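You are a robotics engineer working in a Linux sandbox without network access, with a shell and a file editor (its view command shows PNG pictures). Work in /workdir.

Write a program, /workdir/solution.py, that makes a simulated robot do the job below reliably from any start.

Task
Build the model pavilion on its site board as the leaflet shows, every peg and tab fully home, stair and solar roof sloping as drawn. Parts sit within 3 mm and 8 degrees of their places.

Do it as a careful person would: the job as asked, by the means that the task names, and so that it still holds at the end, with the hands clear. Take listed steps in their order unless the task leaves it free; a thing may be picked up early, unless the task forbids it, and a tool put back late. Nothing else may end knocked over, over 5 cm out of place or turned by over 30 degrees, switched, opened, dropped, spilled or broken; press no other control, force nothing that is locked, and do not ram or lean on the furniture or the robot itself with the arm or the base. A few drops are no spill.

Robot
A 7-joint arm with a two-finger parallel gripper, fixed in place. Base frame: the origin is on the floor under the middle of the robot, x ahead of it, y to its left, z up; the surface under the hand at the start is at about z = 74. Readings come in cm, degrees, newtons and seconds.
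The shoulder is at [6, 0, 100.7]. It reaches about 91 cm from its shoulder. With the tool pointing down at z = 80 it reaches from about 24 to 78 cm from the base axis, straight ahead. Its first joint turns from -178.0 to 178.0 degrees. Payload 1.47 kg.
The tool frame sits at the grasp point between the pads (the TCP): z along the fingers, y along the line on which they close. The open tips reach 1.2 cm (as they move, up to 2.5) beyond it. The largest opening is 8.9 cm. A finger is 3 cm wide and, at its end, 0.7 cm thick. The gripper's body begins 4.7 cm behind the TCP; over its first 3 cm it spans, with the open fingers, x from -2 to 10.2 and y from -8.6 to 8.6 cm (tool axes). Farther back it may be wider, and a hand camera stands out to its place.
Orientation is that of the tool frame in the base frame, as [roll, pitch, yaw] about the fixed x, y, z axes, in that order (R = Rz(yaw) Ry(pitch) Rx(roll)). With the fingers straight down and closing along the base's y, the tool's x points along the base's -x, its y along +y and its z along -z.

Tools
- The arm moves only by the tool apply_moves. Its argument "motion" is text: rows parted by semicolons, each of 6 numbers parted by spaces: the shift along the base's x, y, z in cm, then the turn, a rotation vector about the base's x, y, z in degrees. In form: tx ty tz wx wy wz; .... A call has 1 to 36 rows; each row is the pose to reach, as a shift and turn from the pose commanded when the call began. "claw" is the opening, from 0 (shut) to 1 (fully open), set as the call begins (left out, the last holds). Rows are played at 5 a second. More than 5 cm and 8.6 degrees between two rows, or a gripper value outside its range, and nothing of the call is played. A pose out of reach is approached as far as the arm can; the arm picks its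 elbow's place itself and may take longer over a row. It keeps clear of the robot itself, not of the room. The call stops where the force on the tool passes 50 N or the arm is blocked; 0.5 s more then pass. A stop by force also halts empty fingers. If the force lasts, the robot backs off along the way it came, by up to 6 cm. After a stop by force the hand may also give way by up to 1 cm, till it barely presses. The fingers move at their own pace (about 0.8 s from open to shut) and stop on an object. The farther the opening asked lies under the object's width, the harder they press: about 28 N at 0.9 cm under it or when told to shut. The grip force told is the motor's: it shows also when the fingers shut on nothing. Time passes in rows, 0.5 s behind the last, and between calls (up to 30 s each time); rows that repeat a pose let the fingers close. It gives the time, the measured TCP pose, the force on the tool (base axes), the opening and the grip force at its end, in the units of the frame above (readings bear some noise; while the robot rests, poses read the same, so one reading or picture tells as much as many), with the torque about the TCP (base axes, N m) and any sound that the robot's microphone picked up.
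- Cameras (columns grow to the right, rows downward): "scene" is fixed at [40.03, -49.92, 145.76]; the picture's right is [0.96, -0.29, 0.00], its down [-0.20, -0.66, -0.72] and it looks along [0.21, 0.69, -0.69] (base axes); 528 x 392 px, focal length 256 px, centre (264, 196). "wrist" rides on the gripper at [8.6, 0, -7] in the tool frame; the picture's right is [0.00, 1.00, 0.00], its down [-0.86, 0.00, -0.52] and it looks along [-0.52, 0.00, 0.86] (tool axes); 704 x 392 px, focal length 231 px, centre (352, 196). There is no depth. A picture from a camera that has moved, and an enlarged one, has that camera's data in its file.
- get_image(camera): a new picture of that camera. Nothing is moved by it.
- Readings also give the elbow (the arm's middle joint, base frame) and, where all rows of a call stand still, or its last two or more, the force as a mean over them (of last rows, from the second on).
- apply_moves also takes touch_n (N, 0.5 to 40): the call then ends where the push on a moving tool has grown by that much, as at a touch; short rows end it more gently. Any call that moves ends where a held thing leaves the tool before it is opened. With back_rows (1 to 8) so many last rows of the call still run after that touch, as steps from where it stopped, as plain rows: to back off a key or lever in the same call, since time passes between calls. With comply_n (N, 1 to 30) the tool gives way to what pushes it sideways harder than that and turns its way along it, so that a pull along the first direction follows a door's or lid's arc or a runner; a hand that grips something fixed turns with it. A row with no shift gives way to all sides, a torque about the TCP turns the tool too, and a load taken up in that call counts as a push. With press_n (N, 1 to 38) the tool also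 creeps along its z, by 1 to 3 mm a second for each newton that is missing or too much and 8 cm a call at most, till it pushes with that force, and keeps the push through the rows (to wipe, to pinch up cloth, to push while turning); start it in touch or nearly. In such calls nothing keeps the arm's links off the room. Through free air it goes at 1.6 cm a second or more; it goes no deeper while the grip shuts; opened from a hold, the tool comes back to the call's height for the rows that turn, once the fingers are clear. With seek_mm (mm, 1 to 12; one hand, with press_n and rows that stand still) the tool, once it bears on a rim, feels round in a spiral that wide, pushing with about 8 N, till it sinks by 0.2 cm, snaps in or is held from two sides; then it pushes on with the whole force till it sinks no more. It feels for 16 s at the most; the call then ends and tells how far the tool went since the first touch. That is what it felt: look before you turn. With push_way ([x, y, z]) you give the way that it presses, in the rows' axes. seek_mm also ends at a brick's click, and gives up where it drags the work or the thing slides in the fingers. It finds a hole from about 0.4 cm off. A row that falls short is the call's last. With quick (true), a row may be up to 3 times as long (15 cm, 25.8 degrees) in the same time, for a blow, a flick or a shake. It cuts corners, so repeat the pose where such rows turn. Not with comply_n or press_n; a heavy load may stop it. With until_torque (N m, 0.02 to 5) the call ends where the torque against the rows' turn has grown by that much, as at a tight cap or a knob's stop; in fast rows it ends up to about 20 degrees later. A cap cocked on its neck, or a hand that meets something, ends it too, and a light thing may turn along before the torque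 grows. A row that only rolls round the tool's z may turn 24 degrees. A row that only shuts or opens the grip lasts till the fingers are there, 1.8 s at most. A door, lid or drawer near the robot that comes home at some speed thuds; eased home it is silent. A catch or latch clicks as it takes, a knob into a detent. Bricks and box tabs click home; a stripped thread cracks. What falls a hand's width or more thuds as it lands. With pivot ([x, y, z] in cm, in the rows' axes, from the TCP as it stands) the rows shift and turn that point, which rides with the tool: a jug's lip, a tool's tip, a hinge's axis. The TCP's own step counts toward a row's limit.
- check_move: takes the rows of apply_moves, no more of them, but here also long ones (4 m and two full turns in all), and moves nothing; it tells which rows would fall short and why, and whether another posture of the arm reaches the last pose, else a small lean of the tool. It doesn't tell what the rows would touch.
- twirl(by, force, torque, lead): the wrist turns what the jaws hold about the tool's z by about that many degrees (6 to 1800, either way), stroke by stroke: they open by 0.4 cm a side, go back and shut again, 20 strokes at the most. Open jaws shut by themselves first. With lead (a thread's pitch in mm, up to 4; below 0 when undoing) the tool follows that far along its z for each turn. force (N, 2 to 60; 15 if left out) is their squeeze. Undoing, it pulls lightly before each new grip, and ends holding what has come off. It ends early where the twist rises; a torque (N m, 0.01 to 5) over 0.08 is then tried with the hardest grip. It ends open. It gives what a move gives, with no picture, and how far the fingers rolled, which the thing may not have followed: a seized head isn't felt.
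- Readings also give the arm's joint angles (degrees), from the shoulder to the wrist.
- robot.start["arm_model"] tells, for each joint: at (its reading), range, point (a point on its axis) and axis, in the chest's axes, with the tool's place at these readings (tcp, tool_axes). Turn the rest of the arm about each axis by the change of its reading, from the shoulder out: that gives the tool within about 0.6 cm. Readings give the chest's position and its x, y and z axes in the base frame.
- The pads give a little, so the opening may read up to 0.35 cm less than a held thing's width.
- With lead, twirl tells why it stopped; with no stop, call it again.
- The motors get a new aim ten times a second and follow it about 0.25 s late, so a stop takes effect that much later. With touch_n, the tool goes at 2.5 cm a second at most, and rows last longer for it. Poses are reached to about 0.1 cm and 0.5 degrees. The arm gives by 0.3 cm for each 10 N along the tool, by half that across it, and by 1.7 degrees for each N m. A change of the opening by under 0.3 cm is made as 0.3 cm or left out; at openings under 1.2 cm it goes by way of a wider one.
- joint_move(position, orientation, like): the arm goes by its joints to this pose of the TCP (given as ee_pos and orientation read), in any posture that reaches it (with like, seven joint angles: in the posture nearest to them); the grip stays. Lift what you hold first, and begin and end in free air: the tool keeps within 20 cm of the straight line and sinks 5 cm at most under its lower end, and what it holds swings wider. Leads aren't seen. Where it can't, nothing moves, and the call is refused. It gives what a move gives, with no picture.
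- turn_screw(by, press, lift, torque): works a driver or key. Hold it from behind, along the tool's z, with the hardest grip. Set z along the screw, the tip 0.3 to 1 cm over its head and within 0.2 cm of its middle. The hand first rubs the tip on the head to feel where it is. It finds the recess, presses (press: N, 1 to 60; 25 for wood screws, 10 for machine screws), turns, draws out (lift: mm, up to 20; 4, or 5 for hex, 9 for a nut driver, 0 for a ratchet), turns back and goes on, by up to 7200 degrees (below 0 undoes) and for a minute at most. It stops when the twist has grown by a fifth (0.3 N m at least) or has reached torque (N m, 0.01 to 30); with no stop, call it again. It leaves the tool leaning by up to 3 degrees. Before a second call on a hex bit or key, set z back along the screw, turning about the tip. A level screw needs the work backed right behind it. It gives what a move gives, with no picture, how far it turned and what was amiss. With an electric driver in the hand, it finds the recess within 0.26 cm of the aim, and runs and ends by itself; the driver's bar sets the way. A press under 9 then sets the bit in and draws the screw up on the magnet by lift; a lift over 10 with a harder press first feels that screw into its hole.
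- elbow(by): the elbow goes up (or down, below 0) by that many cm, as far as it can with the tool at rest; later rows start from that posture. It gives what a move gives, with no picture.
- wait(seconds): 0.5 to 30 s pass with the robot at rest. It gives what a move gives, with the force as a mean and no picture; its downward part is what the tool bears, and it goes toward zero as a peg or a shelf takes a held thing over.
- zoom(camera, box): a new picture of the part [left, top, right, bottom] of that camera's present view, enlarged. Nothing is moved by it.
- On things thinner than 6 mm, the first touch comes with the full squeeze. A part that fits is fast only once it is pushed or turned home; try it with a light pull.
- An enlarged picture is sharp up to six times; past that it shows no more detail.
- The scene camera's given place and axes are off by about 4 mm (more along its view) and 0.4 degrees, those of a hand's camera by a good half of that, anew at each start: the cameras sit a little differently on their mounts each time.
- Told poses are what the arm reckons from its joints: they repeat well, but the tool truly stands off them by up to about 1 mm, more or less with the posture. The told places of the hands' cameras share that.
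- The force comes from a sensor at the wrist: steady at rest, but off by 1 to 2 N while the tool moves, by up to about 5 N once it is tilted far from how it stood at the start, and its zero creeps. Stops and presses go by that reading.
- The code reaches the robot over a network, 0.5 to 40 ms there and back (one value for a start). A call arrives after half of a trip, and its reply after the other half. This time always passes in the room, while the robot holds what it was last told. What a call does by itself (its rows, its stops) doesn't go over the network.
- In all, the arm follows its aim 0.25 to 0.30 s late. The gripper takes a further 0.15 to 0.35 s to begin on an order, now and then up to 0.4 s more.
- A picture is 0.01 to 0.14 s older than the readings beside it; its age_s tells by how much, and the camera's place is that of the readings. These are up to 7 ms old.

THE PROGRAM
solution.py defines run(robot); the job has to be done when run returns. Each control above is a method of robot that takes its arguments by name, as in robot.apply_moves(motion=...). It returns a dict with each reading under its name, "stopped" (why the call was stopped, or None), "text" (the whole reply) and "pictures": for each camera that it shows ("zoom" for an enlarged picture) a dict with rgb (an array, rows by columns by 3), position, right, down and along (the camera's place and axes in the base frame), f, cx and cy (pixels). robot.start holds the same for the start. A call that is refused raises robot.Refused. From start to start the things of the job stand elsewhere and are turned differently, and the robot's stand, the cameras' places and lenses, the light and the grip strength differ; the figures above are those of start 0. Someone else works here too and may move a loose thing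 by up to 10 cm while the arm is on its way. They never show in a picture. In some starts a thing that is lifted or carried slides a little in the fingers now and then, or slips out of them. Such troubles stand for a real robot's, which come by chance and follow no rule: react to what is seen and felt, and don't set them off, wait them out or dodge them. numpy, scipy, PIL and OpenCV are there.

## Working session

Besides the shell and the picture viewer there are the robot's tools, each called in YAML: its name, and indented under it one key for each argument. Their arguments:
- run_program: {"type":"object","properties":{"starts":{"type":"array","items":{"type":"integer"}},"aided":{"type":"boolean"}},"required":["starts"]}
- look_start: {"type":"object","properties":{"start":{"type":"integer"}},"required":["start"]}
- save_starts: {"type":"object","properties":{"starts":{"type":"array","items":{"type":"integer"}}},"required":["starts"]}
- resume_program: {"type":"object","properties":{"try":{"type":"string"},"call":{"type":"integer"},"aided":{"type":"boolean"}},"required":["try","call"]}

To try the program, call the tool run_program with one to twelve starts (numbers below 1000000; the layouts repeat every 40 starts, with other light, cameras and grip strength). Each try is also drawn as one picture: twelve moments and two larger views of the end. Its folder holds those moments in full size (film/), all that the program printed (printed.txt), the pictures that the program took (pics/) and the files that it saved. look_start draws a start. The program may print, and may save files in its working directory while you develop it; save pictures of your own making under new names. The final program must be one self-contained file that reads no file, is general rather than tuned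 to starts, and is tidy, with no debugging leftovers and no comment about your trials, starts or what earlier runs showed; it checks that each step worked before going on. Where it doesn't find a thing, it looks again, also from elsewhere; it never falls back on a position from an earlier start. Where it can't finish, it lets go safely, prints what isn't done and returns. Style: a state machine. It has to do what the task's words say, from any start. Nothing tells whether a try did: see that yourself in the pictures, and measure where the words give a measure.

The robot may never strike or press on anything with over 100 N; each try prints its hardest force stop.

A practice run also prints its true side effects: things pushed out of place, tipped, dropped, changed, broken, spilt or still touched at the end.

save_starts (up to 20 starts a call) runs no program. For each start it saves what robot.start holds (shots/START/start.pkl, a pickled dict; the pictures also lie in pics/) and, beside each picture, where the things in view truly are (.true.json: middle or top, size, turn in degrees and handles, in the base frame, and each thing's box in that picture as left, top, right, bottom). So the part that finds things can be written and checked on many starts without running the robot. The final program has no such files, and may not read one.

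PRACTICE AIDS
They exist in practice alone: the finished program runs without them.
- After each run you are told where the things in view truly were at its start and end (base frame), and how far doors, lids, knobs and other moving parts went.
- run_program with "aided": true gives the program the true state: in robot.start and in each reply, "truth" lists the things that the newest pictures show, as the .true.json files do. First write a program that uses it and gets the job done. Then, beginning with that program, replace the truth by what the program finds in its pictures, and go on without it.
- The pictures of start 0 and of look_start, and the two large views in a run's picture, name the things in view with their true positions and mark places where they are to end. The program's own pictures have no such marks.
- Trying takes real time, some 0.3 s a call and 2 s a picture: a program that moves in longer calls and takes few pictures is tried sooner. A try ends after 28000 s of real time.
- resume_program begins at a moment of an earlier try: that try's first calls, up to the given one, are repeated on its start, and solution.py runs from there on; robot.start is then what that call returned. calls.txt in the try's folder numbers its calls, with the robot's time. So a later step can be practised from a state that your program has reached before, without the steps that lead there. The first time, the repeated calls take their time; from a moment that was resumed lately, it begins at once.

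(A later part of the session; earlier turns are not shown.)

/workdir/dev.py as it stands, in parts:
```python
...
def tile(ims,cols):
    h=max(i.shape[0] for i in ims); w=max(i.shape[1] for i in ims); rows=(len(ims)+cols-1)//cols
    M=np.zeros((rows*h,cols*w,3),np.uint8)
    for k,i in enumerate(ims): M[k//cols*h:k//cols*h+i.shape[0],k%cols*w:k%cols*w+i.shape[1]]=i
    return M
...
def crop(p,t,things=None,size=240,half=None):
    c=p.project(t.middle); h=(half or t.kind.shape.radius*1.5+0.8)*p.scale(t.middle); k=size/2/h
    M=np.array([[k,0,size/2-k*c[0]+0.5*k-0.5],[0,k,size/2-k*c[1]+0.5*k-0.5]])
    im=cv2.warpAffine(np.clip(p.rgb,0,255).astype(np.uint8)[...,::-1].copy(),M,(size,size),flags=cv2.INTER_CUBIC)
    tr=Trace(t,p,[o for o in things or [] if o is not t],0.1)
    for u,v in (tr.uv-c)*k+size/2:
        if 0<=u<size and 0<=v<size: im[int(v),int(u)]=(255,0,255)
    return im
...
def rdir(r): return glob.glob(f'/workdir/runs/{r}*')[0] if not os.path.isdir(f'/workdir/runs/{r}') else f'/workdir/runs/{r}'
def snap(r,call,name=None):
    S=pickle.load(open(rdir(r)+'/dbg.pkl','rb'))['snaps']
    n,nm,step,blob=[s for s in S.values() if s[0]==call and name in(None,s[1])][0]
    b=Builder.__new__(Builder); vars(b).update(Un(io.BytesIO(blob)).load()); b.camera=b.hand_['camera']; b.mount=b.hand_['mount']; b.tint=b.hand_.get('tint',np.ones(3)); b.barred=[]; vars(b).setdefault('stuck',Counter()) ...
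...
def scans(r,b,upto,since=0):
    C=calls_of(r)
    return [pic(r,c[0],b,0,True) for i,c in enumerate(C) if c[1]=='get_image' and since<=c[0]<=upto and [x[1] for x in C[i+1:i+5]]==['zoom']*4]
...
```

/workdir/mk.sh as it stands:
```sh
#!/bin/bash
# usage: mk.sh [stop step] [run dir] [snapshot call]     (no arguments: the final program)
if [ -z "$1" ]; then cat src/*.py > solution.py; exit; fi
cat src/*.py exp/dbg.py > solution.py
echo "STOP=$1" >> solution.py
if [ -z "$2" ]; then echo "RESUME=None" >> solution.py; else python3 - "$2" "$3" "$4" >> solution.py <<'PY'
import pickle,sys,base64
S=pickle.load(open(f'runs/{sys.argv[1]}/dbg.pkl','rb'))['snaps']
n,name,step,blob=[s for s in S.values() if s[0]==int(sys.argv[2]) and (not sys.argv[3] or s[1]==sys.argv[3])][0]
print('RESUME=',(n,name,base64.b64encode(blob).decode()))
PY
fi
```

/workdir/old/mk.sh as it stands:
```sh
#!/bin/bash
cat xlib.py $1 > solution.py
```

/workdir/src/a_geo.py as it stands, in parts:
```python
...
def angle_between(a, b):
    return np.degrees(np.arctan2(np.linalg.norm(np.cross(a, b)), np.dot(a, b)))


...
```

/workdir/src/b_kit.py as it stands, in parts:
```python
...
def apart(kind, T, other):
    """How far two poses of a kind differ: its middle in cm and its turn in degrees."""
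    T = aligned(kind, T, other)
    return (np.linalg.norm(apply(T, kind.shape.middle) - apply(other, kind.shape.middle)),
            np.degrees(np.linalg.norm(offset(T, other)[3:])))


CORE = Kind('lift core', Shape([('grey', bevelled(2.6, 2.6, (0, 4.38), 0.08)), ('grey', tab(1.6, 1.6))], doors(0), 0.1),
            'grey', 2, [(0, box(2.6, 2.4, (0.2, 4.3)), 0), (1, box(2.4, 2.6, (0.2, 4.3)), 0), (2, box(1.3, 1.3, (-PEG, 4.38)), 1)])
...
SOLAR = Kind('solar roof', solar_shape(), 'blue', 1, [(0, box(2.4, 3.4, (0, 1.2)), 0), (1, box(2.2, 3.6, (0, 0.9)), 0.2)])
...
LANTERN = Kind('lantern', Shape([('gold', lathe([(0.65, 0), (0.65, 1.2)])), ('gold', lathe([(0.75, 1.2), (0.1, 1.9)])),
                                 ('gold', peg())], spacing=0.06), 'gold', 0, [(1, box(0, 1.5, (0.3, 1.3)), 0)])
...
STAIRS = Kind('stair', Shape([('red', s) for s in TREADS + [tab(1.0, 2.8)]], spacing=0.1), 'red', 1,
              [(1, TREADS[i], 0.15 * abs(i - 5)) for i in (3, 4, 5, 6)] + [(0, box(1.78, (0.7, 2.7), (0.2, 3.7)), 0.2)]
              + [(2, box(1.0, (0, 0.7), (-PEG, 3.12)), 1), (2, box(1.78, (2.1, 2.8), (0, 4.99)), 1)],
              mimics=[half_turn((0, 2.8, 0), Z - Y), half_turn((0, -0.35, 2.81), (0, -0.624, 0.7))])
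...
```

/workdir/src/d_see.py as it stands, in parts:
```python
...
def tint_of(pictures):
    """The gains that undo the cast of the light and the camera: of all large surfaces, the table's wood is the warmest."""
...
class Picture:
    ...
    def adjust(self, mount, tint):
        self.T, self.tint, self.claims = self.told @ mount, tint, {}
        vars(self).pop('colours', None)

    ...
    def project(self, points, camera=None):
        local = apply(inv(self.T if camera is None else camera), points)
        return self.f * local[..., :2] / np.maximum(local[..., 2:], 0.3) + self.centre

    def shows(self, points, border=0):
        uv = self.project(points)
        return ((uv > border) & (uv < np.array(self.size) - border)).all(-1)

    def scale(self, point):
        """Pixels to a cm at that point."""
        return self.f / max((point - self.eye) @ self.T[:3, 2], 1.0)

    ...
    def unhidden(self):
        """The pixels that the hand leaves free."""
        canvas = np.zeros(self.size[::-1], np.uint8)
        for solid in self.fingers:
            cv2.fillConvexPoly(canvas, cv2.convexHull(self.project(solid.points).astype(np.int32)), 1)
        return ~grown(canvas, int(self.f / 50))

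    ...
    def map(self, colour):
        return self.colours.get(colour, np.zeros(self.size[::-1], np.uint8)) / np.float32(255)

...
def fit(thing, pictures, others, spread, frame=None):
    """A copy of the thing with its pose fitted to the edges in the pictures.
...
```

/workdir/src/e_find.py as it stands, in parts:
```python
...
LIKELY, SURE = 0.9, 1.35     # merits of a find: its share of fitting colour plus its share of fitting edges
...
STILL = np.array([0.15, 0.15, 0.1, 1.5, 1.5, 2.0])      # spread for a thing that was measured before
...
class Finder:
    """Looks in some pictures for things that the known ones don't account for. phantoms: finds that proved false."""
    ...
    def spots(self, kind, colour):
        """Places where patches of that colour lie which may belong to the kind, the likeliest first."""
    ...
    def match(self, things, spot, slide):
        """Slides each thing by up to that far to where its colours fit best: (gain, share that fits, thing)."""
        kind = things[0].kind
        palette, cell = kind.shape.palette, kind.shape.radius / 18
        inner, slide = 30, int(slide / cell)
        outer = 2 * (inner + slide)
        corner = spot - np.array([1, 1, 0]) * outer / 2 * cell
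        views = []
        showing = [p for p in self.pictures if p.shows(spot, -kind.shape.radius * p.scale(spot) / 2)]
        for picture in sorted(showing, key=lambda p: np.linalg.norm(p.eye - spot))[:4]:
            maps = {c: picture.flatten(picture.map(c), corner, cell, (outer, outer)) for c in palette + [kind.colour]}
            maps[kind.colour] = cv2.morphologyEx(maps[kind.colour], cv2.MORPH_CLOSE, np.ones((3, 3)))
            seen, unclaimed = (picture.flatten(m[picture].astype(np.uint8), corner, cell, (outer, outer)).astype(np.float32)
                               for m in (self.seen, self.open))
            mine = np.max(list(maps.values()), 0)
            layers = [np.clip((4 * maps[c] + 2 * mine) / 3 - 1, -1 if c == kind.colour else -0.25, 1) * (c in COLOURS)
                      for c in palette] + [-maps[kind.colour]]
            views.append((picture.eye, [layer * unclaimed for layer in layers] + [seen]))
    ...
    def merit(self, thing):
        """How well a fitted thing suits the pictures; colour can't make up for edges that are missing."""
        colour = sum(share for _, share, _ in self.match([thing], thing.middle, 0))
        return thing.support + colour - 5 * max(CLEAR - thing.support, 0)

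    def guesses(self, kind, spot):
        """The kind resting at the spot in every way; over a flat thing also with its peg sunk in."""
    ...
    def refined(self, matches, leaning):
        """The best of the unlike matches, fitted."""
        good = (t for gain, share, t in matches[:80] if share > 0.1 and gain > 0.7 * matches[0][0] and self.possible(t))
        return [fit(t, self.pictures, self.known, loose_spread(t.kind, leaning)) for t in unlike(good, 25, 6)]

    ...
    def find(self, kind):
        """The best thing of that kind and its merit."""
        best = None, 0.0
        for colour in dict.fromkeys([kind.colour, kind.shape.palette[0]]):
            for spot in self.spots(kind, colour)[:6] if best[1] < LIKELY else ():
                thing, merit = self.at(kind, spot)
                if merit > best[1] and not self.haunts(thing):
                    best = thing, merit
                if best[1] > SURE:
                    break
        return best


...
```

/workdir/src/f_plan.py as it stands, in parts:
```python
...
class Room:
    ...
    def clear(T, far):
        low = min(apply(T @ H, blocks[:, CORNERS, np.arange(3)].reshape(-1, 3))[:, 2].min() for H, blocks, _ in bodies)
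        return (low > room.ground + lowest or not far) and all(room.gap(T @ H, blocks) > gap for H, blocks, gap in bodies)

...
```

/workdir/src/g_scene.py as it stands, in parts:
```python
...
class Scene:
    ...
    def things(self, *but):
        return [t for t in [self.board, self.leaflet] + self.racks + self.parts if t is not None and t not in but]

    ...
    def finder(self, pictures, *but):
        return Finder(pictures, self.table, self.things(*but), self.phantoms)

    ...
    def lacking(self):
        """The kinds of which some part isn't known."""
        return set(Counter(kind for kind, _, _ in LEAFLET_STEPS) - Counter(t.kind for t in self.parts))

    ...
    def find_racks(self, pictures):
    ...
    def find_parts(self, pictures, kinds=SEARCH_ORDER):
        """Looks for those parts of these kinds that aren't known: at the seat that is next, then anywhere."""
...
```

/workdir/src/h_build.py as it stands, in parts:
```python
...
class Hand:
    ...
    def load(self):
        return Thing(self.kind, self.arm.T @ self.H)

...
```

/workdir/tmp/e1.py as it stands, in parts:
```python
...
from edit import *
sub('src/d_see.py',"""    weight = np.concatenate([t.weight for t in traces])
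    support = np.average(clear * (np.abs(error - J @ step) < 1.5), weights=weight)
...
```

```bash
cd /workdir && cat > tmp/s2.py <<'E'
from dev import *
runs=[os.path.basename(r) for r in sorted(glob.glob('runs/04*')+glob.glob('runs/03[2-5]*')) if not r.endswith('035_start53')]
runs=runs[int(sys.argv[1])::2]
for r in runs:
    S=pickle.load(open(rdir(r)+'/dbg.pkl','rb'))['snaps']
    ts=[s for s in S.values() if s[1]=='take_stock'][0][0]
    ch=[s for s in S.values() if s[1]=='choose'][0][0]
    b=snap(r,ch,'choose'); P=scans(r,b,ts); sc=b.scene
    if (b.tint==1).all():
        b.tint=tint_of(P)
        for p in P: p.adjust(b.mount,b.tint)
    out=r
    for K in (SOLAR,LANTERN):
        t=[t for t in sc.loose if t.kind is K][0]
        F=sc.finder(P,t); t=fit(t,P,F.known,STILL)
        sh=[p for p in P if p.shows(t.middle,-K.shape.radius*p.scale(t.middle)/2)]
        sh=sorted(sh,key=lambda p:np.linalg.norm(p.eye-t.middle))
        per=[]
        for p in sh[:6]:
            F.pictures=[p]; per.append((F.match([t],t.middle,0)[0][1],angle_between(p.eye-t.middle,Z)))
        F.pictures=P
        out+=f'\n   {K.name[:5]} sup {t.support:.2f} col {F.match([t],t.middle,0)[0][1]:.2f} | '+' '.join('%.2f@%.0f'%x for x in per)
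    print(out,flush=True)
E
(PYTHONPATH=$PYTHONPATH:. python3 tmp/s2.py 0 > tmp/s2a.txt 2>&1 &
PYTHONPATH=$PYTHONPATH:. python3 tmp/s2.py 1 > tmp/s2b.txt 2>&1; wait); cat tmp/s2a.txt tmp/s2b.txt
```

```text
032_start42
   solar sup 0.88 col 0.19 | 0.32@47 -0.19@56 0.00@56 0.57@23 0.58@28 0.46@29
   lante sup 0.83 col 0.28 | 0.63@22 0.61@23 0.00@66 -0.06@68 0.37@45 0.42@48
032_start51
   solar sup 0.92 col 0.38 | 0.23@55 -0.13@57 0.56@19 0.54@25 0.39@25 0.44@32
   lante sup 0.89 col 0.64 | 0.65@38 0.68@48 0.59@49 0.00@58 0.48@16 0.53@23
033_start40
   solar sup 0.91 col 0.20 | 0.47@28 0.48@32 0.37@41 -0.18@71 0.00@70 0.28@49
   lante sup 0.90 col 0.51 | 0.60@21 0.56@31 0.60@31 0.42@67 -0.00@66 0.59@39
033_start43
   solar sup 0.95 col 0.37 | 0.44@37 0.00@34 0.49@41 0.21@53 0.31@55 0.41@11
   lante sup 0.89 col 0.59 | 0.70@35 0.63@31 0.52@46 0.55@52 0.56@18 0.56@23
034_start45
   solar sup 0.91 col 0.17 | 0.62@16 0.43@35 0.12@66 -0.11@68 -0.03@44 0.43@46
   lante sup 0.89 col 0.33 | 0.50@20 0.17@65 0.33@67 0.53@39 0.38@42 0.51@46
034_start48
   solar sup 0.96 col 0.34 | 0.34@46 0.20@54 -0.00@55 0.57@3 0.56@20 0.41@24
   lante sup 0.88 col 0.37 | 0.29@49 0.48@46 0.45@56 -0.21@61 0.56@9 0.00@20
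035_start50
   solar sup 0.94 col 0.27 | 0.61@16 0.49@17 0.64@34 -0.17@68 0.00@67 0.45@44
   lante sup 0.91 col 0.57 | 0.61@48 0.59@45 0.53@55 -0.00@61 0.60@12 0.00@19
035_start54
   solar sup 0.94 col 0.39 | 0.58@30 0.45@42 0.45@46 0.13@53 0.45@11 0.61@25
   lante sup 0.89 col 0.44 | 0.55@14 0.57@14 0.56@34 0.30@68 0.00@66 0.44@44
040_start80
   solar sup 0.93 col 0.15 | 0.48@28 0.49@30 0.00@70 -0.16@71 0.28@49 0.26@52
   lante sup 0.89 col 0.51 | 0.57@21 0.57@21 0.46@67 -0.00@66 0.60@40 0.48@42
040_start88
   solar sup 0.92 col 0.34 | 0.24@46 0.22@54 -0.00@55 0.64@7 0.67@20 0.49@24
   lante sup 0.91 col 0.46 | 0.14@49 0.58@47 0.46@56 -0.02@61 0.56@9 0.00@20
041_start217
   solar sup 0.74 col 0.49 | 0.47@45 0.61@42 0.38@51 0.49@12 0.47@23 0.46@26
   lante sup 0.84 col 0.57 | 0.67@46 0.54@55 0.00@56 0.49@17 0.30@26 0.44@29
041_start99
   solar sup 0.94 col 0.39 | 0.39@54 0.61@4 0.69@12 0.12@61 0.64@21 0.13@65
   lante sup 0.89 col 0.60 | 0.57@66 0.62@33 0.00@66 0.63@39 0.57@43
042_start175
   solar sup 0.94 col 0.37 | 0.65@38 0.42@38 0.18@51 0.31@56 0.52@19 0.37@23
   lante sup 0.91 col 0.56 | 0.66@37 0.57@30 0.49@45 -0.05@52 0.41@19 0.58@20
042_start85
   solar sup 0.71 col 0.37 | 0.54@16 0.52@18 0.41@36 -0.14@66 -0.09@68 -0.00@43
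   lante sup 0.86 col 0.21 | 0.44@20 0.44@23 -0.07@65 0.16@67 0.45@39 0.28@42
032_start47
   solar sup 0.86 col 0.32 | 0.45@21 0.22@24 0.44@24 -0.07@68 -0.07@70 0.36@46
   lante sup 0.87 col 0.51 | 0.47@16 0.56@17 0.62@29 0.38@46 -0.00@44 0.43@18
032_start55
   solar sup 0.79 col 0.39 | 0.64@39 0.43@38 0.17@51 0.38@56 0.51@19 0.39@24
   lante sup 0.85 col 0.53 | 0.62@38 0.51@30 0.45@45 0.00@52 0.31@19 0.50@21
033_start41
   solar sup 0.73 col 0.52 | 0.59@18 0.54@23 0.50@33 0.47@37 0.30@71 0.00@70
   lante sup 0.84 col 0.34 | -0.08@57 0.34@59 0.51@12 0.00@15 0.45@22 0.54@27
033_start44
   solar sup 0.88 col 0.42 | 0.56@25 0.55@27 0.29@66 0.00@66 0.44@41 0.46@42
   lante sup 0.86 col 0.37 | 0.41@13 0.53@22 0.45@30 0.01@66 0.41@68 0.48@42
034_start46
   solar sup 0.96 col 0.50 | 0.54@46 0.57@39 0.41@51 0.00@58 0.55@20 0.17@23
   lante sup 0.89 col 0.54 | 0.53@18 0.62@35 0.00@68 0.50@70 0.50@46 0.59@47
034_start49
   solar sup 0.81 col 0.22 | 0.55@14 0.48@31 -0.09@68 0.00@67 -0.02@44 0.52@45
   lante sup 0.87 col 0.63 | 0.65@54 0.62@62 0.59@11 0.00@62 0.59@31 0.42@33
035_start52
   solar sup 0.94 col 0.42 | 0.51@41 0.29@49 0.30@52 0.65@9 0.57@18 0.58@28
   lante sup 0.85 col 0.58 | 0.64@63 0.54@29 -0.03@65 0.59@31 0.51@35 0.56@45
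040_start162
   solar sup 0.91 col 0.21 | 0.35@47 -0.17@56 0.00@56 0.60@27 0.51@29 0.52@37
   lante sup 0.87 col 0.22 | 0.61@22 0.65@26 -0.18@68 0.00@67 0.56@40 0.23@45
040_start84
   solar sup 0.72 col 0.35 | 0.51@25 0.25@66 -0.00@66 0.39@41 0.44@42 0.38@46
   lante sup 0.85 col 0.16 | 0.28@13 0.39@22 -0.12@66 0.13@68 0.33@42 0.29@45
041_start171
   solar sup 0.91 col 0.36 | 0.24@55 -0.06@57 0.54@20 0.42@24 0.48@32 0.46@34
   lante sup 0.89 col 0.59 | 0.59@39 0.65@49 0.54@49 0.00@58 0.52@16 0.46@23
041_start53
   solar sup 0.92 col 0.44 | 0.49@56 0.56@10 0.27@17 0.41@21 0.58@23 0.41@63
   lante sup 0.87 col 0.62 | 0.70@44 0.69@42 0.56@51 0.50@16 0.53@24 0.55@34
042_start138
   solar sup 0.72 col 0.02 | -0.07@17 0.50@20 0.01@66 -0.15@69 0.30@43 0.07@46
   lante sup 0.88 col 0.24 | 0.37@15 0.47@27 -0.02@67 0.15@69 0.42@45 0.24@47
042_start56
   solar sup 0.93 col 0.06 | -0.31@14 0.34@18 0.59@31 -0.18@68 0.00@67 0.41@45
   lante sup 0.86 col 0.64 | 0.64@13 0.62@13 0.64@65 0.62@34 0.00@65 0.49@39
```

```bash
cd /workdir && cp -r src old/src_042 && python3 - <<'E'
p='src/e_find.py'; s=open(p).read()
a="sorted(showing, key=lambda p: np.linalg.norm(p.eye - spot))[:4]"
assert s.count(a)==1
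s=s.replace(a,"sorted(showing, key=lambda p: angle_between(p.eye - spot, Z))[:4]")
open(p,'w').write(s)
E
cat > tmp/s3.py <<'E'
from dev import *
runs=[os.path.basename(r) for r in sorted(glob.glob('runs/04*'))[::-1]+sorted(glob.glob('runs/03[2-5]*')) if not r.endswith('035_start53')]
runs=runs[int(sys.argv[1])::2]
_find=Finder.find; M=[]
def find(s,kind):
    t,m=_find(s,kind); M.append((m,kind.name)); return t,m
Finder.find=find
for r in runs:
    S=pickle.load(open(rdir(r)+'/dbg.pkl','rb'))['snaps']
    ts=[s for s in S.values() if s[1]=='take_stock'][0][0]
    ch=[s for s in S.values() if s[1]=='choose'][0][0]
    ref=snap(r,ch,'choose').scene
    b=snap(r,ts,'take_stock'); P=scans(r,b,ts)[-11:]; sc=b.scene
    if (b.tint==1).all():
        b.tint=tint_of(P)
        for p in P: p.adjust(b.mount,b.tint)
    M.clear(); t0=time.time(); sc.leaflet=ref.leaflet
    sc.find_racks(P); sc.find_parts(P)
    out=f'{r} {time.time()-t0:.0f}s lacking {[k.name for k in sc.lacking()]} low:'+' '.join('%s %.2f'%(n[:7],m) for m,n in sorted(M)[:3])
    for t in sc.loose:
        d=min((apart(t.kind,t.T,o.T) for o in ref.loose if o.kind is t.kind),default=(99,99))
        if d[0]>0.25 or d[1]>5: out+=' || DIFF %s %.2f %.0f sup %.2f'%(t.kind.name,*d,t.support)
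    print(out,flush=True); del P
E
(OMP_NUM_THREADS=1 OPENBLAS_NUM_THREADS=1 PYTHONPATH=$PYTHONPATH:. python3 tmp/s3.py 0 > tmp/s3a.txt 2>&1 &
OMP_NUM_THREADS=1 OPENBLAS_NUM_THREADS=1 PYTHONPATH=$PYTHONPATH:. python3 tmp/s3.py 1 > tmp/s3b.txt 2>&1; wait); cat tmp/s3a.txt tmp/s3b.txt
```

```text
Still running in the background as job /tmp/bash_jobs.1000/134331f5cea6 (pid 15268).
```

```bash
cat /tmp/bash_jobs.1000/134331f5cea6/stdout /tmp/bash_jobs.1000/134331f5cea6/stderr
```

```text
042_start85 55s lacking [] low:solar r 1.05 lantern 1.24 upper f 1.30
042_start175 44s lacking [] low:solar r 1.39 lantern 1.44 upper f 1.45
041_start99 41s lacking [] low:stair 1.46 solar r 1.48 lantern 1.48
041_start217 55s lacking [] low:stair 0.98 solar r 1.23 lantern 1.28
040_start88 55s lacking [] low:lantern 1.30 round t 1.36 stair 1.43
040_start80 41s lacking [] low:solar r 1.25 stair 1.33 pointed 1.44
032_start42 36s lacking [] low:lantern 1.22 stair 1.24 solar r 1.37
032_start51 41s lacking [] low:lantern 1.39 solar r 1.40 rack of 1.47
033_start40 43s lacking [] low:solar r 1.22 stair 1.29 pointed 1.44
033_start43 43s lacking [] low:solar r 1.42 lantern 1.43 stair 1.45
034_start45 44s lacking [] low:solar r 1.22 upper f 1.33 lantern 1.38
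034_start48 48s lacking [] low:lantern 1.22 round t 1.29 stair 1.40
035_start50 37s lacking [] low:lantern 1.36 solar r 1.43 lift co 1.52
035_start54 44s lacking [] low:lantern 1.41 upper f 1.46 lift co 1.49
042_start56 54s lacking [] low:solar r 1.21 stair 1.41 lantern 1.44
042_start138 82s lacking ['solar roof'] low:solar r 0.52 stair 1.17 lantern 1.24
041_start53 52s lacking [] low:stair 1.26 lift co 1.38 solar r 1.41
041_start171 43s lacking [] low:lantern 1.38 solar r 1.40 stair 1.44
040_start84 54s lacking [] low:solar r 1.16 lantern 1.18 stair 1.31
040_start162 48s lacking [] low:lantern 1.28 solar r 1.41 stair 1.44
032_start47 39s lacking [] low:solar r 1.15 lantern 1.32 pointed 1.37
032_start55 46s lacking [] low:solar r 1.24 lantern 1.32 upper f 1.42
033_start41 52s lacking [] low:solar r 1.22 lantern 1.28 stair 1.35
033_start44 44s lacking [] low:lantern 1.33 solar r 1.36 stair 1.39
034_start46 40s lacking [] low:solar r 1.42 lantern 1.45 stair 1.46
034_start49 42s lacking ['lift core'] low:lift co 0.00 stair 1.19 solar r 1.30 || DIFF solar roof 0.28 180 sup 0.94
035_start52 38s lacking [] low:stair 1.18 upper f 1.45 lantern 1.45
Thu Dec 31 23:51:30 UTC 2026
```

```bash
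cd /workdir && grep -E "^\[|find " runs/034_start49/log.txt | head -32; cat > tmp/s4.py <<'E'
from dev import *
ims=[]
for r,K in (('042_start138',SOLAR),('034_start49',CORE),('041_start217',STAIRS)):
    S=pickle.load(open(rdir(r)+'/dbg.pkl','rb'))['snaps']
    ts=[s for s in S.values() if s[1]=='take_stock'][0][0]
    ch=[s for s in S.values() if s[1]=='choose'][0][0]
    b=snap(r,ch,'choose'); P=scans(r,b,ts)[-11:]; sc=b.scene
    if (b.tint==1).all():
        b.tint=tint_of(P)
        for p in P: p.adjust(b.mount,b.tint)
    t=[t for t in sc.loose if t.kind is K][0]
    F=sc.finder(P,t)
    print(r,t.middle,'spots',[np.round(s,1) for s in F.spots(K,K.colour)[:6]])
    ms=F.match(list(F.guesses(K,t.middle)),t.middle,0.7*K.shape.radius+1.2)
    print('  matches',[(round(g),round(s,2),round(apart(K,m.T,t.T)[0],1),round(apart(K,m.T,t.T)[1])) for g,s,m in ms[:8]])
    fs=F.refined(ms,False)
    print('  refined',[(round(f.support,2),round(F.merit(f),2),round(apart(K,f.T,t.T)[0],1),round(apart(K,f.T,t.T)[1])) for f in fs])
    tt=fit(t,P,F.known,STILL); print('  true',tt.support,F.merit(tt))
    Q=sorted([p for p in P if p.shows(t.middle,10)],key=lambda p:angle_between(p.eye-t.middle,Z))[:4]
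    for p in Q:
        ims.append(crop(p,t,sc.things(),200))
        c=p.project(t.middle); h=(t.kind.shape.radius*1.5+0.8)*p.scale(t.middle); size=200; k=size/2/h
        M=np.array([[k,0,size/2-k*c[0]+0.5*k-0.5],[0,k,size/2-k*c[1]+0.5*k-0.5]])
        m=np.dstack([p.map(K.colour),p.map('white'),~F.open[p]])*255
        ims.append(cv2.warpAffine(m.astype(np.uint8),M,(size,size),flags=cv2.INTER_NEAREST))
    ims+=[np.zeros((200,200,3),np.uint8)]*(8-2*len(Q))
cv2.imwrite('tmp/a.png',tile(ims,8))
E
PYTHONPATH=$PYTHONPATH:. python3 tmp/s4.py
```

```text
[survey] step 0 call 0 t=0 real=0
  find site board: 1.28 [45.41 -4.3  74.54] yaw 91 tilt 1 sup 0.92 0.6s
[calibrate] step 0 call 50 t=26 real=33
[take_stock] step 0 call 85 t=51 real=65
  find rack of walls and columns: 1.46 [34.32 23.12 76.96] yaw -89 tilt 0 sup 0.84 5.2s
  find rack of screens and end walls: 1.26 [ 32.28 -30.64  76.96] yaw -89 tilt 0 sup 0.86 9.8s
  find upper floor: 1.43 [55.26 26.29 76.46] yaw 110 tilt 0 sup 0.90 5.3s
  find roof: 1.66 [ 51.46 -25.76  74.88] yaw 4 tilt 0 sup 0.97 6.2s
  find dome: 1.73 [ 30.78 -53.28  75.55] yaw -2 tilt 1 sup 0.94 1.4s
  find stair: 1.36 [ 27.43 -11.88  76.77] yaw -115 tilt 0 sup 0.88 5.5s
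  find round tree: 1.69 [41.22 34.72 76.77] yaw -2 tilt 0 sup 0.92 7.9s
  find round tree: 1.70 [35.2  40.3  76.76] yaw -2 tilt 0 sup 0.93 7.6s
  find pointed tree: 1.63 [30.42  5.59 77.47] yaw -4 tilt 0 sup 0.89 1.8s
  find solar roof: 1.03 [ 47.39 -49.08  75.08] yaw -13 tilt 22 sup 0.82 12.4s
  find lift core: 1.53 [25.33  8.89 76.45] yaw 29 tilt 0 sup 0.85 24.7s
  find lantern: 1.50 [ 53.85 -35.2   75.22] yaw 3 tilt 0 sup 0.87 1.8s
[choose] step 0 call 85 t=51 real=166
[approach] step 0 call 85 t=51 real=168
[pick] step 0 call 89 t=86 real=186
[carry] step 0 call 94 t=93 real=190
[align] step 0 call 96 t=102 real=197
[insert] step 0 call 98 t=102 real=199
[release] step 0 call 100 t=107 real=203
[check] step 0 call 102 t=110 real=204
[choose] step 0 call 104 t=110 real=206
[approach] step 1 call 104 t=110 real=208
[pick] step 1 call 108 t=118 real=214
[carry] step 1 call 113 t=127 real=220
[align] step 1 call 115 t=134 real=226
[insert] step 1 call 120 t=135 real=231
[release] step 1 call 128 t=148 real=243
[check] step 1 call 130 t=152 real=245
042_start138 [58.573  2.971 75.104] spots [array([58.8,  3.1, 75.2])]
  matches [(625, 0.24, np.float64(0.3), 87), (616, 0.24, np.float64(0.3), 171), (607, 0.24, np.float64(0.2), 160), (594, 0.21, np.float64(0.4), 167), (594, 0.23, np.float64(0.2), 88), (593, 0.21, np.float64(0.6), 177), (583, 0.21, np.float64(0.6), 167), (569, 0.2, np.float64(0.5), 176)]
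  refined [(0.44, -0.29, np.float64(0.2), 87), (0.41, -0.41, np.float64(0.3), 171), (0.45, -0.19, np.float64(0.6), 171), (0.55, 0.42, np.float64(0.6), 176), (0.4, -0.52, np.float64(0.4), 158), (0.38, -0.62, np.float64(0.4), 90)]
  true 0.7108071073381169 0.9069663807241185
034_start49 [25.332  8.886 76.45 ] spots [array([ 49.5, -25.8,  75.9]), array([ 48.1, -23.6,  75.9]), array([55.3, 26.6, 75.9]), array([ 50.3, -22.2,  75.9]), array([39.5, 13.1, 75.3]), array([19.2, 49. , 75.3])]
  matches [(510, 0.67, np.float64(0.2), 1), (507, 0.7, np.float64(0.0), 180), (499, 0.61, np.float64(0.3), 29), (495, 0.63, np.float64(0.4), 44), (488, 0.67, np.float64(0.2), 180), (485, 0.62, np.float64(0.2), 14), (479, 0.61, np.float64(0.4), 180), (476, 0.63, np.float64(0.2), 89)]
  refined [(0.85, 1.52, np.float64(0.0), 0), (0.61, 1.27, np.float64(0.6), 180), (0.86, 1.52, np.float64(0.0), 0), (0.34, -0.53, np.float64(0.4), 179), (0.78, 1.38, np.float64(0.0), 90), (0.3, -0.75, np.float64(0.5), 45)]
  true 0.8558457572433508 1.5206725079986607
041_start217 [ 31.85  -11.494  76.784] spots [array([ 32.6, -10.8,  76.8])]
  matches [(105, 0.18, np.float64(0.0), 175), (98, 0.15, np.float64(0.3), 8), (97, 0.15, np.float64(0.2), 7), (88, 0.14, np.float64(0.2), 175), (65, 0.1, np.float64(0.9), 21), (39, 0.07, np.float64(0.3), 164), (35, 0.06, np.float64(0.2), 22), (25, 0.04, np.float64(0.2), 164)]
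  refined [(0.54, 0.35, np.float64(0.3), 180), (0.79, 0.98, np.float64(0.0), 0)]
  true 0.7944000107895837 0.981430355991076
```

View /workdir/tmp/a.png

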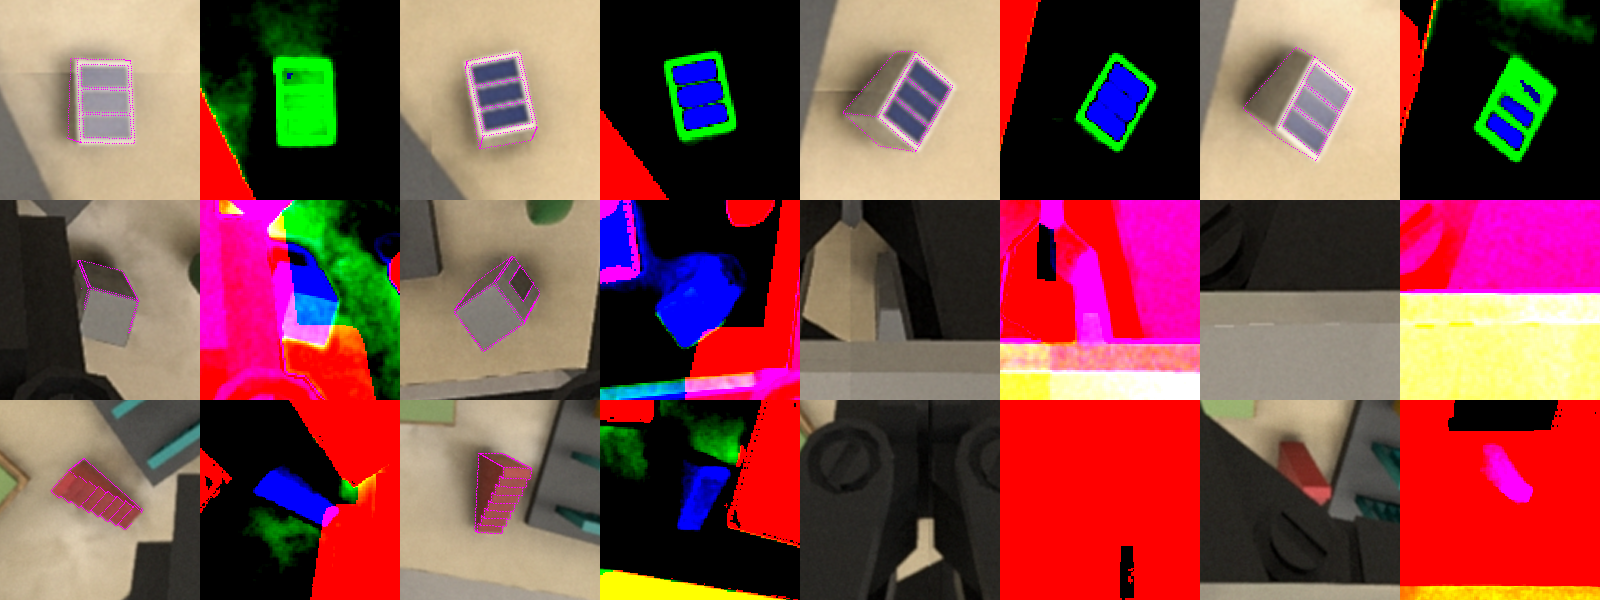

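```bash
cd /workdir && python3 - <<'E'
p='src/e_find.py'; s=open(p).read()
a="sorted(showing, key=lambda p: angle_between(p.eye - spot, Z))[:4]"
assert s.count(a)==1
s=s.replace(a,"sorted(showing, key=lambda p: (not p.sees(spot), angle_between(p.eye - spot, Z)))[:4]")
open(p,'w').write(s)
p='src/d_see.py'; s=open(p).read()
a='''    def scale(self, point):
'''
assert s.count(a)==1
s=s.replace(a,'''    def sees(self, point):
        """Whether the point is in the picture and not behind the hand."""
        return self.shows(point) and self.unhidden[tuple(self.project(point)[::-1].astype(int))]

'''+a)
open(p,'w').write(s)
E
cat > tmp/s5.py <<'E'
from dev import *
runs=[os.path.basename(r) for r in sorted(glob.glob('runs/04*'))[::-1]+sorted(glob.glob('runs/03[2-5]*')) if not r.endswith('035_start53')]
runs=runs[int(sys.argv[1])::2]
for r in runs:
    S=pickle.load(open(rdir(r)+'/dbg.pkl','rb'))['snaps']
    ts=[s for s in S.values() if s[1]=='take_stock'][0][0]
    ch=[s for s in S.values() if s[1]=='choose'][0][0]
    b=snap(r,ch,'choose'); P=scans(r,b,ts)[-11:]; sc=b.scene
    if (b.tint==1).all():
        b.tint=tint_of(P)
        for p in P: p.adjust(b.mount,b.tint)
    out=r
    for K in (CORE,LANTERN,SOLAR,STAIRS):
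        t=[t for t in sc.loose if t.kind is K][0]
        sp=sc.finder(P,t).spots(K,K.colour)
        k=[i for i,s in enumerate(sp) if np.linalg.norm((s-t.middle)[:2])<0.7*K.shape.radius+1]
        out+=f' | {K.name[:6]} {k[:1]}/{len(sp)}'
    print(out,flush=True)
E
(OMP_NUM_THREADS=1 OPENBLAS_NUM_THREADS=1 PYTHONPATH=$PYTHONPATH:. python3 tmp/s5.py 0 > tmp/s3a.txt 2>&1 &
OMP_NUM_THREADS=1 OPENBLAS_NUM_THREADS=1 PYTHONPATH=$PYTHONPATH:. python3 tmp/s5.py 1 > tmp/s3b.txt 2>&1; wait); cat tmp/s3a.txt tmp/s3b.txt
```

```text
042_start85 | lift c [0]/55 | lanter [0]/1 | solar  [0]/1 | stair [0]/1
042_start175 | lift c [2]/56 | lanter [0]/1 | solar  [0]/1 | stair [0]/2
041_start99 | lift c [0]/48 | lanter [0]/1 | solar  [0]/1 | stair [0]/1
041_start217 | lift c [3]/55 | lanter [0]/1 | solar  [0]/1 | stair [0]/1
040_start88 | lift c [2]/45 | lanter [0]/1 | solar  [0]/1 | stair [0]/2
040_start80 | lift c [2]/46 | lanter [0]/1 | solar  [0]/1 | stair [0]/1
032_start42 | lift c [0]/38 | lanter [0]/1 | solar  [0]/1 | stair [0]/1
032_start51 | lift c [0]/44 | lanter [0]/1 | solar  [0]/1 | stair [0]/1
033_start40 | lift c [1]/52 | lanter [0]/1 | solar  [0]/1 | stair [0]/2
033_start43 | lift c [3]/55 | lanter [0]/1 | solar  [0]/1 | stair [0]/1
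034_start45 | lift c [1]/40 | lanter [0]/1 | solar  [0]/1 | stair [0]/1
034_start48 | lift c [1]/45 | lanter [0]/1 | solar  [0]/1 | stair [0]/1
035_start50 | lift c [1]/48 | lanter [0]/1 | solar  [0]/1 | stair [0]/1
035_start54 | lift c [1]/36 | lanter [0]/1 | solar  [0]/1 | stair [0]/2
042_start56 | lift c [2]/45 | lanter [0]/1 | solar  [0]/1 | stair [0]/1
042_start138 | lift c [1]/48 | lanter [0]/1 | solar  [0]/1 | stair [0]/2
041_start53 | lift c [4]/52 | lanter [0]/1 | solar  [0]/1 | stair [0]/1
041_start171 | lift c [0]/38 | lanter [0]/1 | solar  [0]/1 | stair [0]/1
040_start84 | lift c [1]/42 | lanter [0]/1 | solar  [0]/1 | stair [0]/1
040_start162 | lift c [3]/41 | lanter [0]/2 | solar  [0]/1 | stair [0]/1
032_start47 | lift c [1]/47 | lanter [0]/1 | solar  [0]/1 | stair [0]/1
032_start55 | lift c [1]/52 | lanter [0]/1 | solar  [0]/1 | stair [0]/2
033_start41 | lift c [2]/61 | lanter [0]/1 | solar  [0]/1 | stair [0]/1
033_start44 | lift c [2]/42 | lanter [0]/1 | solar  [0]/1 | stair [0]/1
034_start46 | lift c [1]/41 | lanter [0]/1 | solar  [0]/1 | stair [0]/1
034_start49 | lift c [6]/57 | lanter [0]/1 | solar  [0]/1 | stair [0]/1
035_start52 | lift c [1]/40 | lanter [0]/1 | solar  [0]/1 | stair [0]/1
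```

```bash
cd /workdir && python3 - <<'E'
p='src/e_find.py'; s=open(p).read()
a="""            for spot in self.spots(kind, colour)[:6] if best[1] < LIKELY else ():
"""
assert s.count(a)==1
s=s.replace(a,"""            count = 12 if colour == 'grey' else 6       # shadows look grey too
            for spot in self.spots(kind, colour)[:count] if best[1] < LIKELY else ():
""")
open(p,'w').write(s)
E
(OMP_NUM_THREADS=1 OPENBLAS_NUM_THREADS=1 PYTHONPATH=$PYTHONPATH:. python3 tmp/s3.py 0 > tmp/s3a.txt 2>&1 &
OMP_NUM_THREADS=1 OPENBLAS_NUM_THREADS=1 PYTHONPATH=$PYTHONPATH:. python3 tmp/s3.py 1 > tmp/s3b.txt 2>&1; wait); cat tmp/s3a.txt tmp/s3b.txt
```

```text
Still running in the background as job /tmp/bash_jobs.1000/c271e306e755 (pid 15492).
```

```bash
cat /tmp/bash_jobs.1000/c271e306e755/stdout /tmp/bash_jobs.1000/c271e306e755/stderr
```

```text
042_start85 45s lacking [] low:solar r 1.05 lantern 1.24 upper f 1.30
042_start175 46s lacking [] low:solar r 1.39 lantern 1.44 upper f 1.45
041_start99 39s lacking [] low:solar r 1.48 lantern 1.48 stair 1.50
041_start217 67s lacking [] low:stair 1.07 solar r 1.23 lantern 1.28
040_start88 58s lacking [] low:round t 1.36 lantern 1.36 stair 1.43
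040_start80 41s lacking [] low:solar r 1.06 stair 1.33 lantern 1.45
032_start42 37s lacking [] low:lantern 1.22 stair 1.24 solar r 1.37
032_start51 42s lacking [] low:solar r 1.40 rack of 1.43 stair 1.48
033_start40 46s lacking [] low:solar r 1.02 stair 1.29 lantern 1.46
033_start43 44s lacking [] low:rack of 1.42 lantern 1.43 solar r 1.44
034_start45 52s lacking [] low:solar r 1.22 upper f 1.33 lantern 1.38
034_start48 61s lacking [] low:lantern 1.27 round t 1.29 stair 1.40
035_start50 45s lacking [] low:lantern 1.42 solar r 1.43 lift co 1.52
035_start54 48s lacking [] low:lantern 1.41 solar r 1.44 upper f 1.46
042_start56 44s lacking [] low:solar r 1.21 rack of 1.40 stair 1.41
042_start138 82s lacking ['solar roof'] low:solar r 0.52 lantern 1.24 stair 1.25
041_start53 55s lacking [] low:stair 1.24 lift co 1.37 solar r 1.41
041_start171 45s lacking [] low:solar r 1.40 stair 1.44 rack of 1.44
040_start84 60s lacking [] low:solar r 1.16 lantern 1.18 stair 1.41
040_start162 51s lacking [] low:lantern 1.28 solar r 1.41 stair 1.44
032_start47 43s lacking [] low:solar r 1.15 lantern 1.33 stair 1.39
032_start55 49s lacking [] low:solar r 1.24 lantern 1.32 upper f 1.42
033_start41 56s lacking [] low:solar r 1.22 lantern 1.27 stair 1.35
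033_start44 56s lacking [] low:lantern 1.33 solar r 1.36 stair 1.45
034_start46 50s lacking [] low:solar r 1.42 stair 1.42 lantern 1.45
034_start49 55s lacking [] low:stair 1.29 solar r 1.30 lantern 1.40 || DIFF solar roof 0.28 180 sup 0.94
035_start52 41s lacking [] low:stair 1.18 lantern 1.41 rack of 1.42
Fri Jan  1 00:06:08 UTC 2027
```

```bash
cd /workdir && ./mk.sh && cp -r src old/src_043 && cp solution.py old/solution_043.py && python3 - <<'E'
import ast,builtins,symtable
src=open('solution.py').read()
ns={}; exec(compile(src,'solution.py','exec'),ns)
def walk(t):
    for s in t.get_symbols():
        if s.is_global() and s.is_referenced() and s.get_name() not in ns and not hasattr(builtins,s.get_name()): print('undefined',s.get_name(),t.get_name())
    for c in t.get_children(): walk(c)
walk(symtable.symtable(src,'s','exec'))
tree=ast.parse(src); used=[n.id for n in ast.walk(tree) if isinstance(n,ast.Name) and isinstance(n.ctx,ast.Load)]+[n.attr for n in ast.walk(tree) if isinstance(n,ast.Attribute)]
print('unused',[n.name for n in ast.walk(tree) if isinstance(n,(ast.FunctionDef,ast.ClassDef)) and n.name not in used and not n.name.startswith('__')],[k for k in ns if k not in used and not k.startswith('__')])
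print(len(src.splitlines()),'lines; longest',max(map(len,src.splitlines())))
E
grep -n -E "open\(|print\(|truth|pickle" solution.py; md5sum solution.py
```

```text
undefined y top
undefined x top
undefined end top
undefined i top
undefined s top
undefined kind top
unused [] []
2317 lines; longest 134
1994:            print(f'{state.__name__} failed: {error}')
2312:            print(f'Not done, as {self.failure or "the last look shows"}: {", ".join(left)}')
519d63186ab926c9fd77ef5df8f05ca9  solution.py
```

run_program:
  starts: [20,21,22,23]
  aided: false

```text
start 20: the program ran to its end; ended at 805 s after 548 calls; force stops 0; side effects: none; picture: runs/043_start20/film.png
truly, at the start (base frame, cm): model site board middle [43.8, 38.1, 74.9], turned -29.0 degrees; grey lift core middle [14.7, 67.7, 76.5], turned 33.0 degrees; orange wall middle [11.9, 54.8, 76.9], turned -46.0 degrees; yellow end wall middle [53.3, 19.0, 77.2], turned -35.0 degrees; teal window screen middle [52.9, 12.3, 76.9], turned -35.0 degrees; round tree middle [23.1, 33.8, 76.8], turned -76.0 degrees; orange wall middle [16.9, 49.7, 76.9], turned -46.0 degrees; yellow end wall middle [57.0, 16.4, 77.2], turned -35.0 degrees; teal window screen middle [50.6, 9.0, 76.9], turned -35.0 degrees; round tree middle [30.6, 52.7, 76.8], turned -27.0 degrees; pointed tree middle [29.7, 27.6, 77.5], turned -131.0 degrees; red stair middle [66.0, -6.4, 76.8], turned 149.0 degrees; solar roof middle [65.6, 10.4, 75.6], turned -35.0 degrees; white upper floor middle [27.5, 64.9, 76.5], turned -139.0 degrees; grey roof middle [67.8, 25.5, 74.9], turned -41.0 degrees; blue dome middle [82.8, 29.7, 75.5], turned -62.0 degrees
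truly, at the end (base frame, cm): model site board middle [43.8, 38.1, 74.9], turned -29.0 degrees; yellow end wall middle [36.8, 43.8, 83.0], turned -29.0 degrees; round tree middle [42.5, 30.8, 78.0], turned 118.0 degrees; orange wall middle [38.9, 38.0, 77.7], turned -29.0 degrees; yellow end wall middle [48.0, 37.6, 83.0], turned -29.0 degrees; teal window screen middle [40.5, 37.2, 82.7], turned -29.0 degrees; round tree middle [33.0, 36.2, 78.0], turned 32.0 degrees; pointed tree middle [50.7, 28.0, 78.7], turned -173.0 degrees; red stair middle [50.7, 37.3, 78.0], turned -29.0 degrees; solar roof middle [45.5, 39.0, 86.4], turned -29.0 degrees; gold lantern middle [40.7, 41.6, 90.1], turned -88.0 degrees; white upper floor middle [42.4, 40.7, 82.7], turned 151.0 degrees; grey roof middle [42.4, 40.7, 86.1], turned -29.0 degrees; blue dome middle [40.7, 41.6, 87.8], turned 42.0 degrees; leaflet middle [62.6, 62.4, 87.3], turned -45.0 degrees; model parts holder middle [16.5, 50.2, 74.5], turned -46.0 degrees

start 21: the program ran to its end; ended at 960 s after 676 calls; force stops 0; side effects: none; picture: runs/043_start21/film.png
truly, at the start (base frame, cm): model site board middle [37.9, -9.8, 74.9], turned -92.0 degrees; grey lift core middle [55.2, -1.8, 76.5], turned 68.0 degrees; white column middle [33.4, 26.0, 77.2], turned -86.0 degrees; white column middle [33.8, 21.0, 77.2], turned -86.0 degrees; white column middle [34.1, 16.0, 77.2], turned -86.0 degrees; white column middle [34.5, 11.1, 77.2], turned -86.0 degrees; orange wall middle [39.0, 25.4, 76.9], turned -86.0 degrees; yellow end wall middle [41.8, -29.7, 77.2], turned -87.0 degrees; teal window screen middle [36.2, -33.5, 76.9], turned -87.0 degrees; round tree middle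 [61.0, -4.3, 76.8], turned 30.0 degrees; orange wall middle [39.5, 18.2, 76.9], turned -86.0 degrees; yellow end wall middle [42.0, -34.2, 77.2], turned -87.0 degrees; teal window screen middle [32.2, -33.7, 76.9], turned -87.0 degrees; round tree middle [34.4, 35.3, 76.8], turned 78.0 degrees; pointed tree middle [26.8, 10.3, 77.5], turned 155.0 degrees; red stair middle [37.1, -54.3, 76.8], turned -55.0 degrees
truly, at the end (base frame, cm): model site board middle [37.7, -9.8, 74.9], turned -91.0 degrees; yellow end wall middle [39.5, -1.0, 83.0], turned -91.0 degrees; round tree middle [30.6, -12.2, 78.0], turned -137.0 degrees; yellow end wall middle [39.2, -13.8, 83.0], turned -91.0 degrees; teal window screen middle [35.3, -7.2, 82.7], turned -91.0 degrees; round tree middle [30.9, -1.2, 78.0], turned 172.0 degrees; pointed tree middle [31.9, -20.7, 78.7], turned 77.0 degrees; red stair middle [40.2, -16.4, 78.0], turned -92.0 degrees; solar roof middle [39.3, -10.9, 86.4], turned -91.0 degrees; gold lantern middle [39.3, -5.3, 90.1], turned 137.0 degrees; white upper floor middle [39.3, -7.4, 82.7], turned -91.0 degrees; grey roof middle [39.4, -7.3, 86.1], turned -91.0 degrees; blue dome middle [39.4, -5.3, 87.8], turned -164.0 degrees; model parts holder middle [39.5, 18.9, 74.5], turned -86.0 degrees; model parts holder middle [38.7, -37.9, 74.5], turned -87.0 degrees

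start 22: the program ran to its end; ended at 907 s after 607 calls; force stops 0; side effects: none; picture: runs/043_start22/film.png
truly, at the start (base frame, cm): model site board middle [40.8, 27.6, 74.9], turned 115.0 degrees; grey lift core middle [57.0, 39.2, 76.5], turned 112.0 degrees; white column middle [8.1, 44.9, 77.2], turned -45.0 degrees; white column middle [11.7, 41.4, 77.2], turned -45.0 degrees; white column middle [15.2, 37.8, 77.2], turned -45.0 degrees; white column middle [18.7, 34.3, 77.2], turned -45.0 degrees; orange wall middle [12.7, 48.1, 76.9], turned -45.0 degrees; yellow end wall middle [53.8, 11.7, 77.2], turned -43.0 degrees; teal window screen middle [52.5, 5.2, 76.9], turned -43.0 degrees; round tree middle [4.0, 49.4, 76.8], turned -13.0 degrees; orange wall middle [17.8, 43.0, 76.9], turned -45.0 degrees; yellow end wall middle [57.1, 8.6, 77.2], turned -43.0 degrees; teal window screen middle [49.7, 2.2, 76.9], turned -43.0 degrees; round tree middle [12.4, 60.5, 76.8], turned 4.0 degrees; pointed tree middle [22.6, 45.6, 77.9], turned -45.0 degrees; red stair middle [78.5, -5.6, 76.8], turned -44.0 degrees
truly, at the end (base frame, cm): model site board middle [40.8, 27.7, 74.9], turned 115.0 degrees; yellow end wall middle [43.2, 19.0, 83.0], turned 114.0 degrees; round tree middle [46.1, 32.8, 78.0], turned -81.0 degrees; yellow end wall middle [37.8, 30.6, 83.0], turned 115.0 degrees; round tree middle [50.7, 22.8, 78.0], turned -48.0 degrees; pointed tree middle [41.2, 40.0, 78.7], turned -68.0 degrees; red stair middle [35.7, 32.4, 78.0], turned 115.0 degrees; solar roof middle [39.1, 28.0, 86.4], turned 114.0 degrees; gold lantern middle [41.3, 22.9, 90.1], turned -35.0 degrees; white upper floor middle [40.5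, 24.8, 82.7], turned -65.0 degrees; grey roof middle [40.5, 24.8, 86.1], turned 115.0 degrees; blue dome middle [41.3, 22.9, 87.8], turned -111.0 degrees; model parts holder middle [17.3, 43.5, 74.5], turned -45.0 degrees; model parts holder middle [57.3, 3.7, 74.5], turned -43.0 degrees; leaflet middle [64.6, 57.2, 87.3], turned -33.0 degrees

start 23: the program ran to its end; ended at 1153 s after 463 calls; force stops 0; side effects: none; picture: runs/043_start23/film.png
truly, at the start (base frame, cm): model site board middle [43.2, -10.5, 74.9], turned -93.0 degrees; grey lift core middle [59.2, -3.0, 76.5], turned -151.0 degrees; white column middle [30.0, 25.7, 77.2], turned -85.0 degrees; white column middle [30.4, 20.7, 77.2], turned -85.0 degrees; white column middle [30.8, 15.7, 77.2], turned -85.0 degrees; white column middle [31.2, 10.7, 77.2], turned -85.0 degrees; orange wall middle [35.5, 25.1, 76.9], turned -85.0 degrees; yellow end wall middle [41.1, -31.3, 77.2], turned -99.0 degrees; teal window screen middle [34.9, -33.9, 76.9], turned -99.0 degrees; round tree middle [33.3, 36.5, 76.8], turned -8.0 degrees; orange wall middle [36.1, 17.9, 76.9], turned -85.0 degrees; yellow end wall middle [40.4, -35.8, 77.2], turned -99.0 degrees; teal window screen middle [31.0, -33.2, 76.9], turned -99.0 degrees; round tree middle [41.2, 30.7, 76.8], turned -5.0 degrees; pointed tree middle [53.9, 26.7, 77.5], turned -3.0 degrees; red stair middle [68.9, -44.0, 76.8], turned 29.0 degrees
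truly, at the end (base frame, cm): model site board middle [43.2, -10.5, 74.9], turned -93.0 degrees; white column middle [49.2, -1.9, 78.0], turned -138.0 degrees; white column middle [48.5, -14.7, 78.0], turned 147.0 degrees; orange wall middle [48.7, -10.0, 77.7], turned -93.0 degrees; yellow end wall middle [45.3, -1.7, 83.0], turned 87.0 degrees; round tree middle [33.3, 36.5, 76.8], turned -8.0 degrees; orange wall middle [41.0, -6.0, 77.7], turned -93.0 degrees; teal window screen middle [40.9, -7.9, 82.7], turned -93.0 degrees; round tree middle [41.2, 30.7, 76.8], turned -5.0 degrees; pointed tree middle [53.9, 26.7, 77.5], turned -3.0 degrees; red stair middle [68.9, -44.0, 76.8], turned 29.0 degrees; solar roof middle [44.8, -11.6, 86.4], turned -93.0 degrees; white upper floor middle [44.9, -8.1, 82.7], turned 87.0 degrees; grey roof middle [45.0, -8.1, 86.1], turned -93.0 degrees; blue dome middle [45.0, -6.1, 87.8], turned 177.0 degrees; model parts holder middle [36.4, -38.7, 74.5], turned -99.0 degrees
Not done, as the stair would not go home: stair, pointed tree, round tree, round tree
```

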